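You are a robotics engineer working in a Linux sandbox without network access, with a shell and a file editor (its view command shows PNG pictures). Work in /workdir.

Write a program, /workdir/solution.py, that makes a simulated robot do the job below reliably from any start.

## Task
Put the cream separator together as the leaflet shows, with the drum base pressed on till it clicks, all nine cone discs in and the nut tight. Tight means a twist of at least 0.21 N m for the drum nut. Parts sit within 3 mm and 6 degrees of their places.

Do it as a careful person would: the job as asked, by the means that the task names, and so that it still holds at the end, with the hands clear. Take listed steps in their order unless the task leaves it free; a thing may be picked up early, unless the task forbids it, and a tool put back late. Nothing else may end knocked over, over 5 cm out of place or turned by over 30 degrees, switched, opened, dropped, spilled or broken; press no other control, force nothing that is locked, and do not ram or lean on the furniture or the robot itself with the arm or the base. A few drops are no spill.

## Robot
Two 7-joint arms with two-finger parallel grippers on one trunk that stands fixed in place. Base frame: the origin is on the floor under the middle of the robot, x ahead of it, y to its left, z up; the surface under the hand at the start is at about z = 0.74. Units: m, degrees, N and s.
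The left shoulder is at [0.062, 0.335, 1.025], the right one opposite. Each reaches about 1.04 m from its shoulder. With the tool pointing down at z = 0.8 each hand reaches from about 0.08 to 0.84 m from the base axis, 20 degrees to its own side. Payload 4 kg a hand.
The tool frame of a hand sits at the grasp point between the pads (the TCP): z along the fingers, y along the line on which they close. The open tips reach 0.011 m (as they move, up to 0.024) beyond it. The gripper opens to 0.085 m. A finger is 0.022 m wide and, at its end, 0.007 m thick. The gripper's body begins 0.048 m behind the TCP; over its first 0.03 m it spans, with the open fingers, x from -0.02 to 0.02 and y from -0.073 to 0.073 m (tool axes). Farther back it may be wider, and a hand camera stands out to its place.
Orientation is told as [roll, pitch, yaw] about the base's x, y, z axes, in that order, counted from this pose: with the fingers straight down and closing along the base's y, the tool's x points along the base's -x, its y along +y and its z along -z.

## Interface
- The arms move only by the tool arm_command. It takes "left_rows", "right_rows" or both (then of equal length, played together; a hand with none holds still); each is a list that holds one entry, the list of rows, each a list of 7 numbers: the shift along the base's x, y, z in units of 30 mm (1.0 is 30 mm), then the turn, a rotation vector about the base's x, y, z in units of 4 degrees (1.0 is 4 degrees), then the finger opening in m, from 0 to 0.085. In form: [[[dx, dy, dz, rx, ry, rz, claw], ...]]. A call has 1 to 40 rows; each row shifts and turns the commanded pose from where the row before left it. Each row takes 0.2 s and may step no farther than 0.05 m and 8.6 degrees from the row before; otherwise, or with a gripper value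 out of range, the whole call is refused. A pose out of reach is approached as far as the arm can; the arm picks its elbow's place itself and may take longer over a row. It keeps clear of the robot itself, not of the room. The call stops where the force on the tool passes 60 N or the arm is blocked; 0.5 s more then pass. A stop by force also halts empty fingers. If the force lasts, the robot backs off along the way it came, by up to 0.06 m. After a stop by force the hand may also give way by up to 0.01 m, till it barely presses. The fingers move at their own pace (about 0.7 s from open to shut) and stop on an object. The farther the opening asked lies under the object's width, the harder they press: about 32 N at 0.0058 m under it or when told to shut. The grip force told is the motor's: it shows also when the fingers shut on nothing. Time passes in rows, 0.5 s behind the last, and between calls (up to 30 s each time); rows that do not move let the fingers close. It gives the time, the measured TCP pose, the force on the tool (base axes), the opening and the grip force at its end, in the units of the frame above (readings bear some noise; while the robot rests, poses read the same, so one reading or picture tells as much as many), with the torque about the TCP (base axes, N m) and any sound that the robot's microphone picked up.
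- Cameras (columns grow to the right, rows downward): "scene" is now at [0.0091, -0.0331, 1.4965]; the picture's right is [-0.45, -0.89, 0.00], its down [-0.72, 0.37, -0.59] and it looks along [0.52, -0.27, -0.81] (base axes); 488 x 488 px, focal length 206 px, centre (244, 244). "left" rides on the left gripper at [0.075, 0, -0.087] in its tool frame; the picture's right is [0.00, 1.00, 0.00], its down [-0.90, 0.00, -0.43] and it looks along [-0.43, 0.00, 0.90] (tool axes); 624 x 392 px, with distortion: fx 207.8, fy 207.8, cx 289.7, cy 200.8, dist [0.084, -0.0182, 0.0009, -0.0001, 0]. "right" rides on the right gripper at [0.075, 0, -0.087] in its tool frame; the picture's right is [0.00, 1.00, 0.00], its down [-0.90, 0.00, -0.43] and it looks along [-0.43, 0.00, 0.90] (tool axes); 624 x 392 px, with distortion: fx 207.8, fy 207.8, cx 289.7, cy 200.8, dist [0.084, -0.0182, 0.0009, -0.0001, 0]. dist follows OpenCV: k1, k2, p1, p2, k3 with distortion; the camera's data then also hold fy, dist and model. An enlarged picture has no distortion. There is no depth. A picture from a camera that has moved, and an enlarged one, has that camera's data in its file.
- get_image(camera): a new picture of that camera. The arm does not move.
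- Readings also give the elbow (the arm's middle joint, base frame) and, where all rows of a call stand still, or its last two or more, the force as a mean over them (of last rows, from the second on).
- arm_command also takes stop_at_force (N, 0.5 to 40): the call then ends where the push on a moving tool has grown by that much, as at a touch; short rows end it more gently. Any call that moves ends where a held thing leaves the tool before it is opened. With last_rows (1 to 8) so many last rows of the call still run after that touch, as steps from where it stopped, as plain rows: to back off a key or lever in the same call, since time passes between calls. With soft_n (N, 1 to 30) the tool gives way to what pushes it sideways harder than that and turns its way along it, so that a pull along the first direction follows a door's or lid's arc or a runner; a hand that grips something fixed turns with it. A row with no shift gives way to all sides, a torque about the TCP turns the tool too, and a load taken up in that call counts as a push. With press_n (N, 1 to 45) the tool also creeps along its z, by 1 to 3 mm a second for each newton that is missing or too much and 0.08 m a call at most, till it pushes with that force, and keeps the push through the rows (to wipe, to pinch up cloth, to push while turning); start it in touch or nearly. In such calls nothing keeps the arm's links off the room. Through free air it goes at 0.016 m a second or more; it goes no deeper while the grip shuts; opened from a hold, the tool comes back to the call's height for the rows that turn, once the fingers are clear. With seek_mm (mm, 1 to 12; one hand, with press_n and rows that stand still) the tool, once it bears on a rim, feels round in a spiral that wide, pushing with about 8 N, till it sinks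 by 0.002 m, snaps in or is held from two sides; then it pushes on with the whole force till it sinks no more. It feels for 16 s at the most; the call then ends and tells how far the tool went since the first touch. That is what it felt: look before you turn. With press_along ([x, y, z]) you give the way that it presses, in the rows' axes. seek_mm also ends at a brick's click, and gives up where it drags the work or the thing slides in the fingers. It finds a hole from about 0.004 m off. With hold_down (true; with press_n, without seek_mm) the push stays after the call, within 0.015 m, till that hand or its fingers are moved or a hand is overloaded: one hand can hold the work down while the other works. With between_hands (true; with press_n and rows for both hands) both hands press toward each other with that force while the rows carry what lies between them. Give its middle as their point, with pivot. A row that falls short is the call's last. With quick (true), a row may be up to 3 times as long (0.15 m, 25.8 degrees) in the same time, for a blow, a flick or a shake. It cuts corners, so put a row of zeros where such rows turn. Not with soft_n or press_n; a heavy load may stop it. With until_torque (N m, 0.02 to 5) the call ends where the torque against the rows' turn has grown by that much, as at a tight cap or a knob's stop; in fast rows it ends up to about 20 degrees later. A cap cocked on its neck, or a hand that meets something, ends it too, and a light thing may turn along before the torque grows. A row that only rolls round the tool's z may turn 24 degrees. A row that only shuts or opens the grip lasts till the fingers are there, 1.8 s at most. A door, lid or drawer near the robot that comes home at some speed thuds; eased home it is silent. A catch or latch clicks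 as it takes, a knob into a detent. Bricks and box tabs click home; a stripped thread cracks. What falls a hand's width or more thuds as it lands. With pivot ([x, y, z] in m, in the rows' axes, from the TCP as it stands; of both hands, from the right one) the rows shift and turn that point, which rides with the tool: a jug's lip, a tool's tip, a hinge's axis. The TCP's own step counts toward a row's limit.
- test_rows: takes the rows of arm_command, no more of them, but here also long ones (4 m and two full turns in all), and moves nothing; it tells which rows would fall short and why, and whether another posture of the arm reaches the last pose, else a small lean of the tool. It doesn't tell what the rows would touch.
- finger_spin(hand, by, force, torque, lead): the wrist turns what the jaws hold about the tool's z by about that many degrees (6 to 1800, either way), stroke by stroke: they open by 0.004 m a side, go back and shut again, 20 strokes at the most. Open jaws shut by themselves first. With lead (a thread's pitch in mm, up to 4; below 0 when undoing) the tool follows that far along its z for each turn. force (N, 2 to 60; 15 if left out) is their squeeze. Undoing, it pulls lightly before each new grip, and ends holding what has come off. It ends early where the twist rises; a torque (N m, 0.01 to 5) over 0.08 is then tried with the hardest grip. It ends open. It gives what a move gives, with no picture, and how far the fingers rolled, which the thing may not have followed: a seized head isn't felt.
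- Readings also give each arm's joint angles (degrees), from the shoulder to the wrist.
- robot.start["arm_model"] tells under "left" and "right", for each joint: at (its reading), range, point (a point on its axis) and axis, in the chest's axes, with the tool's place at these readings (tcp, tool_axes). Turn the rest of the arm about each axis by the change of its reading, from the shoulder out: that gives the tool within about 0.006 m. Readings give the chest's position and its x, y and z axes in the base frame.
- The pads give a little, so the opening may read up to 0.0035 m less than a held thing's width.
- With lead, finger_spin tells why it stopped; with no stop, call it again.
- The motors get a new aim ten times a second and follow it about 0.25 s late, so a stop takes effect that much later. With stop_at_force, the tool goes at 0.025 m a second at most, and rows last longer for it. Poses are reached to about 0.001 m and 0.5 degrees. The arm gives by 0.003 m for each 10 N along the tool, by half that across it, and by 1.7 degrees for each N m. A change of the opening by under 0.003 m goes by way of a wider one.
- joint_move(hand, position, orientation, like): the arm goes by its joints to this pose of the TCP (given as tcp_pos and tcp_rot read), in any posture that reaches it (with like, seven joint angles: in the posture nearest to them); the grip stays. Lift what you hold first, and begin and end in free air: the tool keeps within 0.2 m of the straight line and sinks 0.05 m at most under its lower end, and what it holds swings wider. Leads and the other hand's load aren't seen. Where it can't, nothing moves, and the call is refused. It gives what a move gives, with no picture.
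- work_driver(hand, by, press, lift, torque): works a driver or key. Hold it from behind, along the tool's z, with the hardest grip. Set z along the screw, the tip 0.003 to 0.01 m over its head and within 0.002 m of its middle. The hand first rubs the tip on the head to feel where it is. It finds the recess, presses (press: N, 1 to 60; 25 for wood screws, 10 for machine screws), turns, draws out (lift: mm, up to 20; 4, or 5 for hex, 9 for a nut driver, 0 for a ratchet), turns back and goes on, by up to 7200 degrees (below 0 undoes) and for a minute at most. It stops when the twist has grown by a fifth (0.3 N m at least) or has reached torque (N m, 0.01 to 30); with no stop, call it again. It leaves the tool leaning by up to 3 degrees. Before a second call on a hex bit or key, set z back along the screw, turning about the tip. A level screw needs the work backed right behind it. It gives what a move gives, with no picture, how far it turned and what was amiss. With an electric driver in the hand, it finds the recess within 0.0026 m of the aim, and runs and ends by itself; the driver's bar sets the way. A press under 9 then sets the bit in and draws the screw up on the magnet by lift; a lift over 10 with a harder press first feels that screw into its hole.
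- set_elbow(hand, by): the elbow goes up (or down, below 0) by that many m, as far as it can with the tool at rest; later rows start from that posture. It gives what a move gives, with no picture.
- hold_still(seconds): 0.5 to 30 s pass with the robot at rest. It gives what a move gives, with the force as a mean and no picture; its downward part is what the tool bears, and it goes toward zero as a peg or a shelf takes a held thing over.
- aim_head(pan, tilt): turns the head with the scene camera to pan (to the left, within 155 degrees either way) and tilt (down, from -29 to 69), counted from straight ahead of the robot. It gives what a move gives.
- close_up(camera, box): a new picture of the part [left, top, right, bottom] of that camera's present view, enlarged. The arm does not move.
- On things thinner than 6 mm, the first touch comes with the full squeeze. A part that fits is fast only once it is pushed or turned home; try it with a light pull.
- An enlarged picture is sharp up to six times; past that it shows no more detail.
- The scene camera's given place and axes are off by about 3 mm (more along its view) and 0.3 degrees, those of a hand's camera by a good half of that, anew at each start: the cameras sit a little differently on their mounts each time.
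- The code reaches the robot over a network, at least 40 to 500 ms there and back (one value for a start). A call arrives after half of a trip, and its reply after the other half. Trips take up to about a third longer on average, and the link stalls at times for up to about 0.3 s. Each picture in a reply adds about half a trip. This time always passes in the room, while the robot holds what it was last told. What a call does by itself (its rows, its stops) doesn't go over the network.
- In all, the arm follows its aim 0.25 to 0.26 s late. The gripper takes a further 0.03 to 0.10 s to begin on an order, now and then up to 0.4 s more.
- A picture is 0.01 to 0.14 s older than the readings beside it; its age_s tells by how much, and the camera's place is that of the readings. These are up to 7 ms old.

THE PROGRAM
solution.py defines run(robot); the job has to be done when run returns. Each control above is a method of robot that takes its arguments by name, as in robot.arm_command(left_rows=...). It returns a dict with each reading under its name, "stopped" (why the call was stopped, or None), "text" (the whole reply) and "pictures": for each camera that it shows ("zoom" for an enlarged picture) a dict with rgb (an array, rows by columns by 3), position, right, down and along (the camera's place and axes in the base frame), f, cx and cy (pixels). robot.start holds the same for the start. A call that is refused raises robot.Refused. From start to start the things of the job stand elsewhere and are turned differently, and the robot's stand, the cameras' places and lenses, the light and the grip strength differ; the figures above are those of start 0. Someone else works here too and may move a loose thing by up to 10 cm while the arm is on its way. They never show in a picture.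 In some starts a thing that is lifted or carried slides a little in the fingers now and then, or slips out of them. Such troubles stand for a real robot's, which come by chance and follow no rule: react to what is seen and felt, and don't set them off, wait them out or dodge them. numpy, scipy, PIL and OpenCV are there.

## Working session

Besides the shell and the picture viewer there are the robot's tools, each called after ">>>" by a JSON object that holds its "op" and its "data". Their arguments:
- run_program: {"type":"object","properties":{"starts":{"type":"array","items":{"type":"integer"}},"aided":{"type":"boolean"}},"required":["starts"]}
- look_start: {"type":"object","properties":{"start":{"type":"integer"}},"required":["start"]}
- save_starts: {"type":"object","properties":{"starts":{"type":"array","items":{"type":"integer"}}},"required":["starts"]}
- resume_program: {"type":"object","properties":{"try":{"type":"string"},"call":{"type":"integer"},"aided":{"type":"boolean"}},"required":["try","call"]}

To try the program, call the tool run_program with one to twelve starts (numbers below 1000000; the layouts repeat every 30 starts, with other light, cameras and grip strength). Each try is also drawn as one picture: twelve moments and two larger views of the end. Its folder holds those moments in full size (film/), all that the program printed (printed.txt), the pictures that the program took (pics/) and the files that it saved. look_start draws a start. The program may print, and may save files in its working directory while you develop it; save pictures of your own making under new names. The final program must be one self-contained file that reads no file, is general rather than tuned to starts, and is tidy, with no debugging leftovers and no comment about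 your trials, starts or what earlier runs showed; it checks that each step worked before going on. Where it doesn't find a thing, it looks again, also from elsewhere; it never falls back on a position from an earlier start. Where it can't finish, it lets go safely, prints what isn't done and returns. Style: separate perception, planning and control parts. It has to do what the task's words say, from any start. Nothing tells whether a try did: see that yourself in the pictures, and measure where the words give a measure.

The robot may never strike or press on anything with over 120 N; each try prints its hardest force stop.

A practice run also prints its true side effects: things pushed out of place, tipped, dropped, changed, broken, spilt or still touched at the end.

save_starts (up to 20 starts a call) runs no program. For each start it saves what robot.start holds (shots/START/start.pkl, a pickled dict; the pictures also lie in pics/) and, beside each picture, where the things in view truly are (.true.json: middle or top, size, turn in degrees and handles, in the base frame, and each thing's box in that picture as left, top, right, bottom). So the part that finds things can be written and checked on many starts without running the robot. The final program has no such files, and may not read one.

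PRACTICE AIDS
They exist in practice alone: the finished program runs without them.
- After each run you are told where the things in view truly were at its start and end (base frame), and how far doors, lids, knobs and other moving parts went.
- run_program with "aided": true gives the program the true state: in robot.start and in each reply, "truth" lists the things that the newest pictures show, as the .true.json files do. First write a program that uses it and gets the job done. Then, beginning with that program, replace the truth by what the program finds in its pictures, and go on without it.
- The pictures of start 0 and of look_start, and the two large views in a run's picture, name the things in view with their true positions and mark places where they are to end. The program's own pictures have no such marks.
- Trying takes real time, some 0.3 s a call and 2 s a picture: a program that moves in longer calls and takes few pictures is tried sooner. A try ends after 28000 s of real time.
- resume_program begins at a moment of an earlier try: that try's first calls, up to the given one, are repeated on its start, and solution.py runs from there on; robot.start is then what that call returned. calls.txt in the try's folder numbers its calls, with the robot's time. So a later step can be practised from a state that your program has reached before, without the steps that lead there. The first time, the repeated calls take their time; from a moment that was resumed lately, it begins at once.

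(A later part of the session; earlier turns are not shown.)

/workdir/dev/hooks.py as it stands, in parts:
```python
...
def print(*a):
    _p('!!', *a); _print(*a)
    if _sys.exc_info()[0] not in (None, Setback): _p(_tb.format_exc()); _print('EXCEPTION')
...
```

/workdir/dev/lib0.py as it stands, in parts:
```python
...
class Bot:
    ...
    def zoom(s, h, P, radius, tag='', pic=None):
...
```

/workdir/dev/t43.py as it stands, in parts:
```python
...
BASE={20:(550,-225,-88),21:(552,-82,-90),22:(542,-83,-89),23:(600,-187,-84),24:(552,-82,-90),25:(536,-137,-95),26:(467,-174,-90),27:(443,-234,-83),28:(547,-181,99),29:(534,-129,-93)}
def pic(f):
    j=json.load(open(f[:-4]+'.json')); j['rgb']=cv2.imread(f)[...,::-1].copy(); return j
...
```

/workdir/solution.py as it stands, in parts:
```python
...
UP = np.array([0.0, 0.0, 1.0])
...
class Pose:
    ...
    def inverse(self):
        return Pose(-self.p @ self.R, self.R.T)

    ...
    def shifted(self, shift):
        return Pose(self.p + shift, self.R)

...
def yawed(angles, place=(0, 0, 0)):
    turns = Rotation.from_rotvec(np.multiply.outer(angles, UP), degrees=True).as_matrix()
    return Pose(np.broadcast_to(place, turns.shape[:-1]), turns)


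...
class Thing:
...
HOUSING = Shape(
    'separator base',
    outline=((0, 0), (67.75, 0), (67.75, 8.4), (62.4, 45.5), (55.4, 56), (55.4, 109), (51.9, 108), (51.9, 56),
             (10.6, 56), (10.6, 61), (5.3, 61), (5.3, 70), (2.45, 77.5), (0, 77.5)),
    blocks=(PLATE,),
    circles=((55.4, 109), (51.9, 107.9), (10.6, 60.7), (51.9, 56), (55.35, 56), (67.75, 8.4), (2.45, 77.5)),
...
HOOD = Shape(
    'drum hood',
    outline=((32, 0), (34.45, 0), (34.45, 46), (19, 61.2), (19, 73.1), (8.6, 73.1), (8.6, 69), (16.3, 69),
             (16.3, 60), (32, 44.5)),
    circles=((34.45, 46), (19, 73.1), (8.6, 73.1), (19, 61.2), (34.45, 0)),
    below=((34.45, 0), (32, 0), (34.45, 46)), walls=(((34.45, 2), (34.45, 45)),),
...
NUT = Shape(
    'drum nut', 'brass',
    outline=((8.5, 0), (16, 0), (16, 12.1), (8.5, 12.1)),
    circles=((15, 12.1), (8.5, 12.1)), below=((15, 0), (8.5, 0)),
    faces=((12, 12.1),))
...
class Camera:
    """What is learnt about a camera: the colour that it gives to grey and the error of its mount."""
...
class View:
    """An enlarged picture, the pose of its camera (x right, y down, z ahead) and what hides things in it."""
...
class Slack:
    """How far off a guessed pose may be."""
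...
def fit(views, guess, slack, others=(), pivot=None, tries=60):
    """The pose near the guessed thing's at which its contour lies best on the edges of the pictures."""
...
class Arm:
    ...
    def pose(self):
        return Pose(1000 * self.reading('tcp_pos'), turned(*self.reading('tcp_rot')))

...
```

```bash
cd /workdir/dev; cat > t45.py <<'E'
from dbg import *
import warnings; warnings.simplefilter('ignore')
exec(open('t43.py').read().split('nuts=[]')[0].split("'ignore')")[1])
for s,(x,y,yaw) in BASE.items():
    d=f'/workdir/runs/031_start{s}'; F=sorted(glob.glob(d+'/pics/*zoom.png'))
    calls=[l.split() for l in open(d+'/calls.txt')]; cu=[int(c[0]) for c in calls if c[-1]=='close_up']
    cam=Camera(pic(d+'/pics/000_right.png')); T=yawed(yaw-90,(x,y,740))
    spin=max(int(c[0]) for c in calls if c[-1]=='finger_spin'); k=next(i for i,n in enumerate(cu) if n>spin)+1; V=[View(pic(F[k]),cam)]
    n=fit(V,Thing(NUT,T.shifted(142.7*UP)),Slack(2,3,2),tries=150)
    inner=[Thing(NUT,n.pose),Thing(HOOD,n.pose.shifted(-72.7*UP))]
    h=fit(V,Thing(HOUSING,T),Slack(3,3,0.2),inner,tries=200); q=h.pose.inverse@n.pose
    print(s,f'nut off {np.hypot(*q.p[:2]):.1f} z {q.p[2]:.1f} tilt {q.tilt:.1f} housing m{h.match:.2f} s{h.seen:.2f}')
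E
timeout 300 python3 t45.py; cd ..; cmp solution.py runs/031_start20/solution.py && echo same
```

```text
20 nut off 0.2 z 142.5 tilt 0.2 housing m0.99 s0.24
21 nut off 0.3 z 142.3 tilt 0.1 housing m0.98 s0.24
22 nut off 0.1 z 142.5 tilt 0.0 housing m0.98 s0.24
23 nut off 0.3 z 142.3 tilt 0.2 housing m0.96 s0.23
24 nut off 0.2 z 142.1 tilt 0.4 housing m0.96 s0.24
25 nut off 0.1 z 142.5 tilt 0.1 housing m0.98 s0.25
26 nut off 0.0 z 142.4 tilt 0.2 housing m0.99 s0.24
27 nut off 0.1 z 142.4 tilt 0.1 housing m0.98 s0.24
28 nut off 0.2 z 142.4 tilt 0.1 housing m0.96 s0.25
29 nut off 0.0 z 142.4 tilt 0.2 housing m0.99 s0.24
same
```

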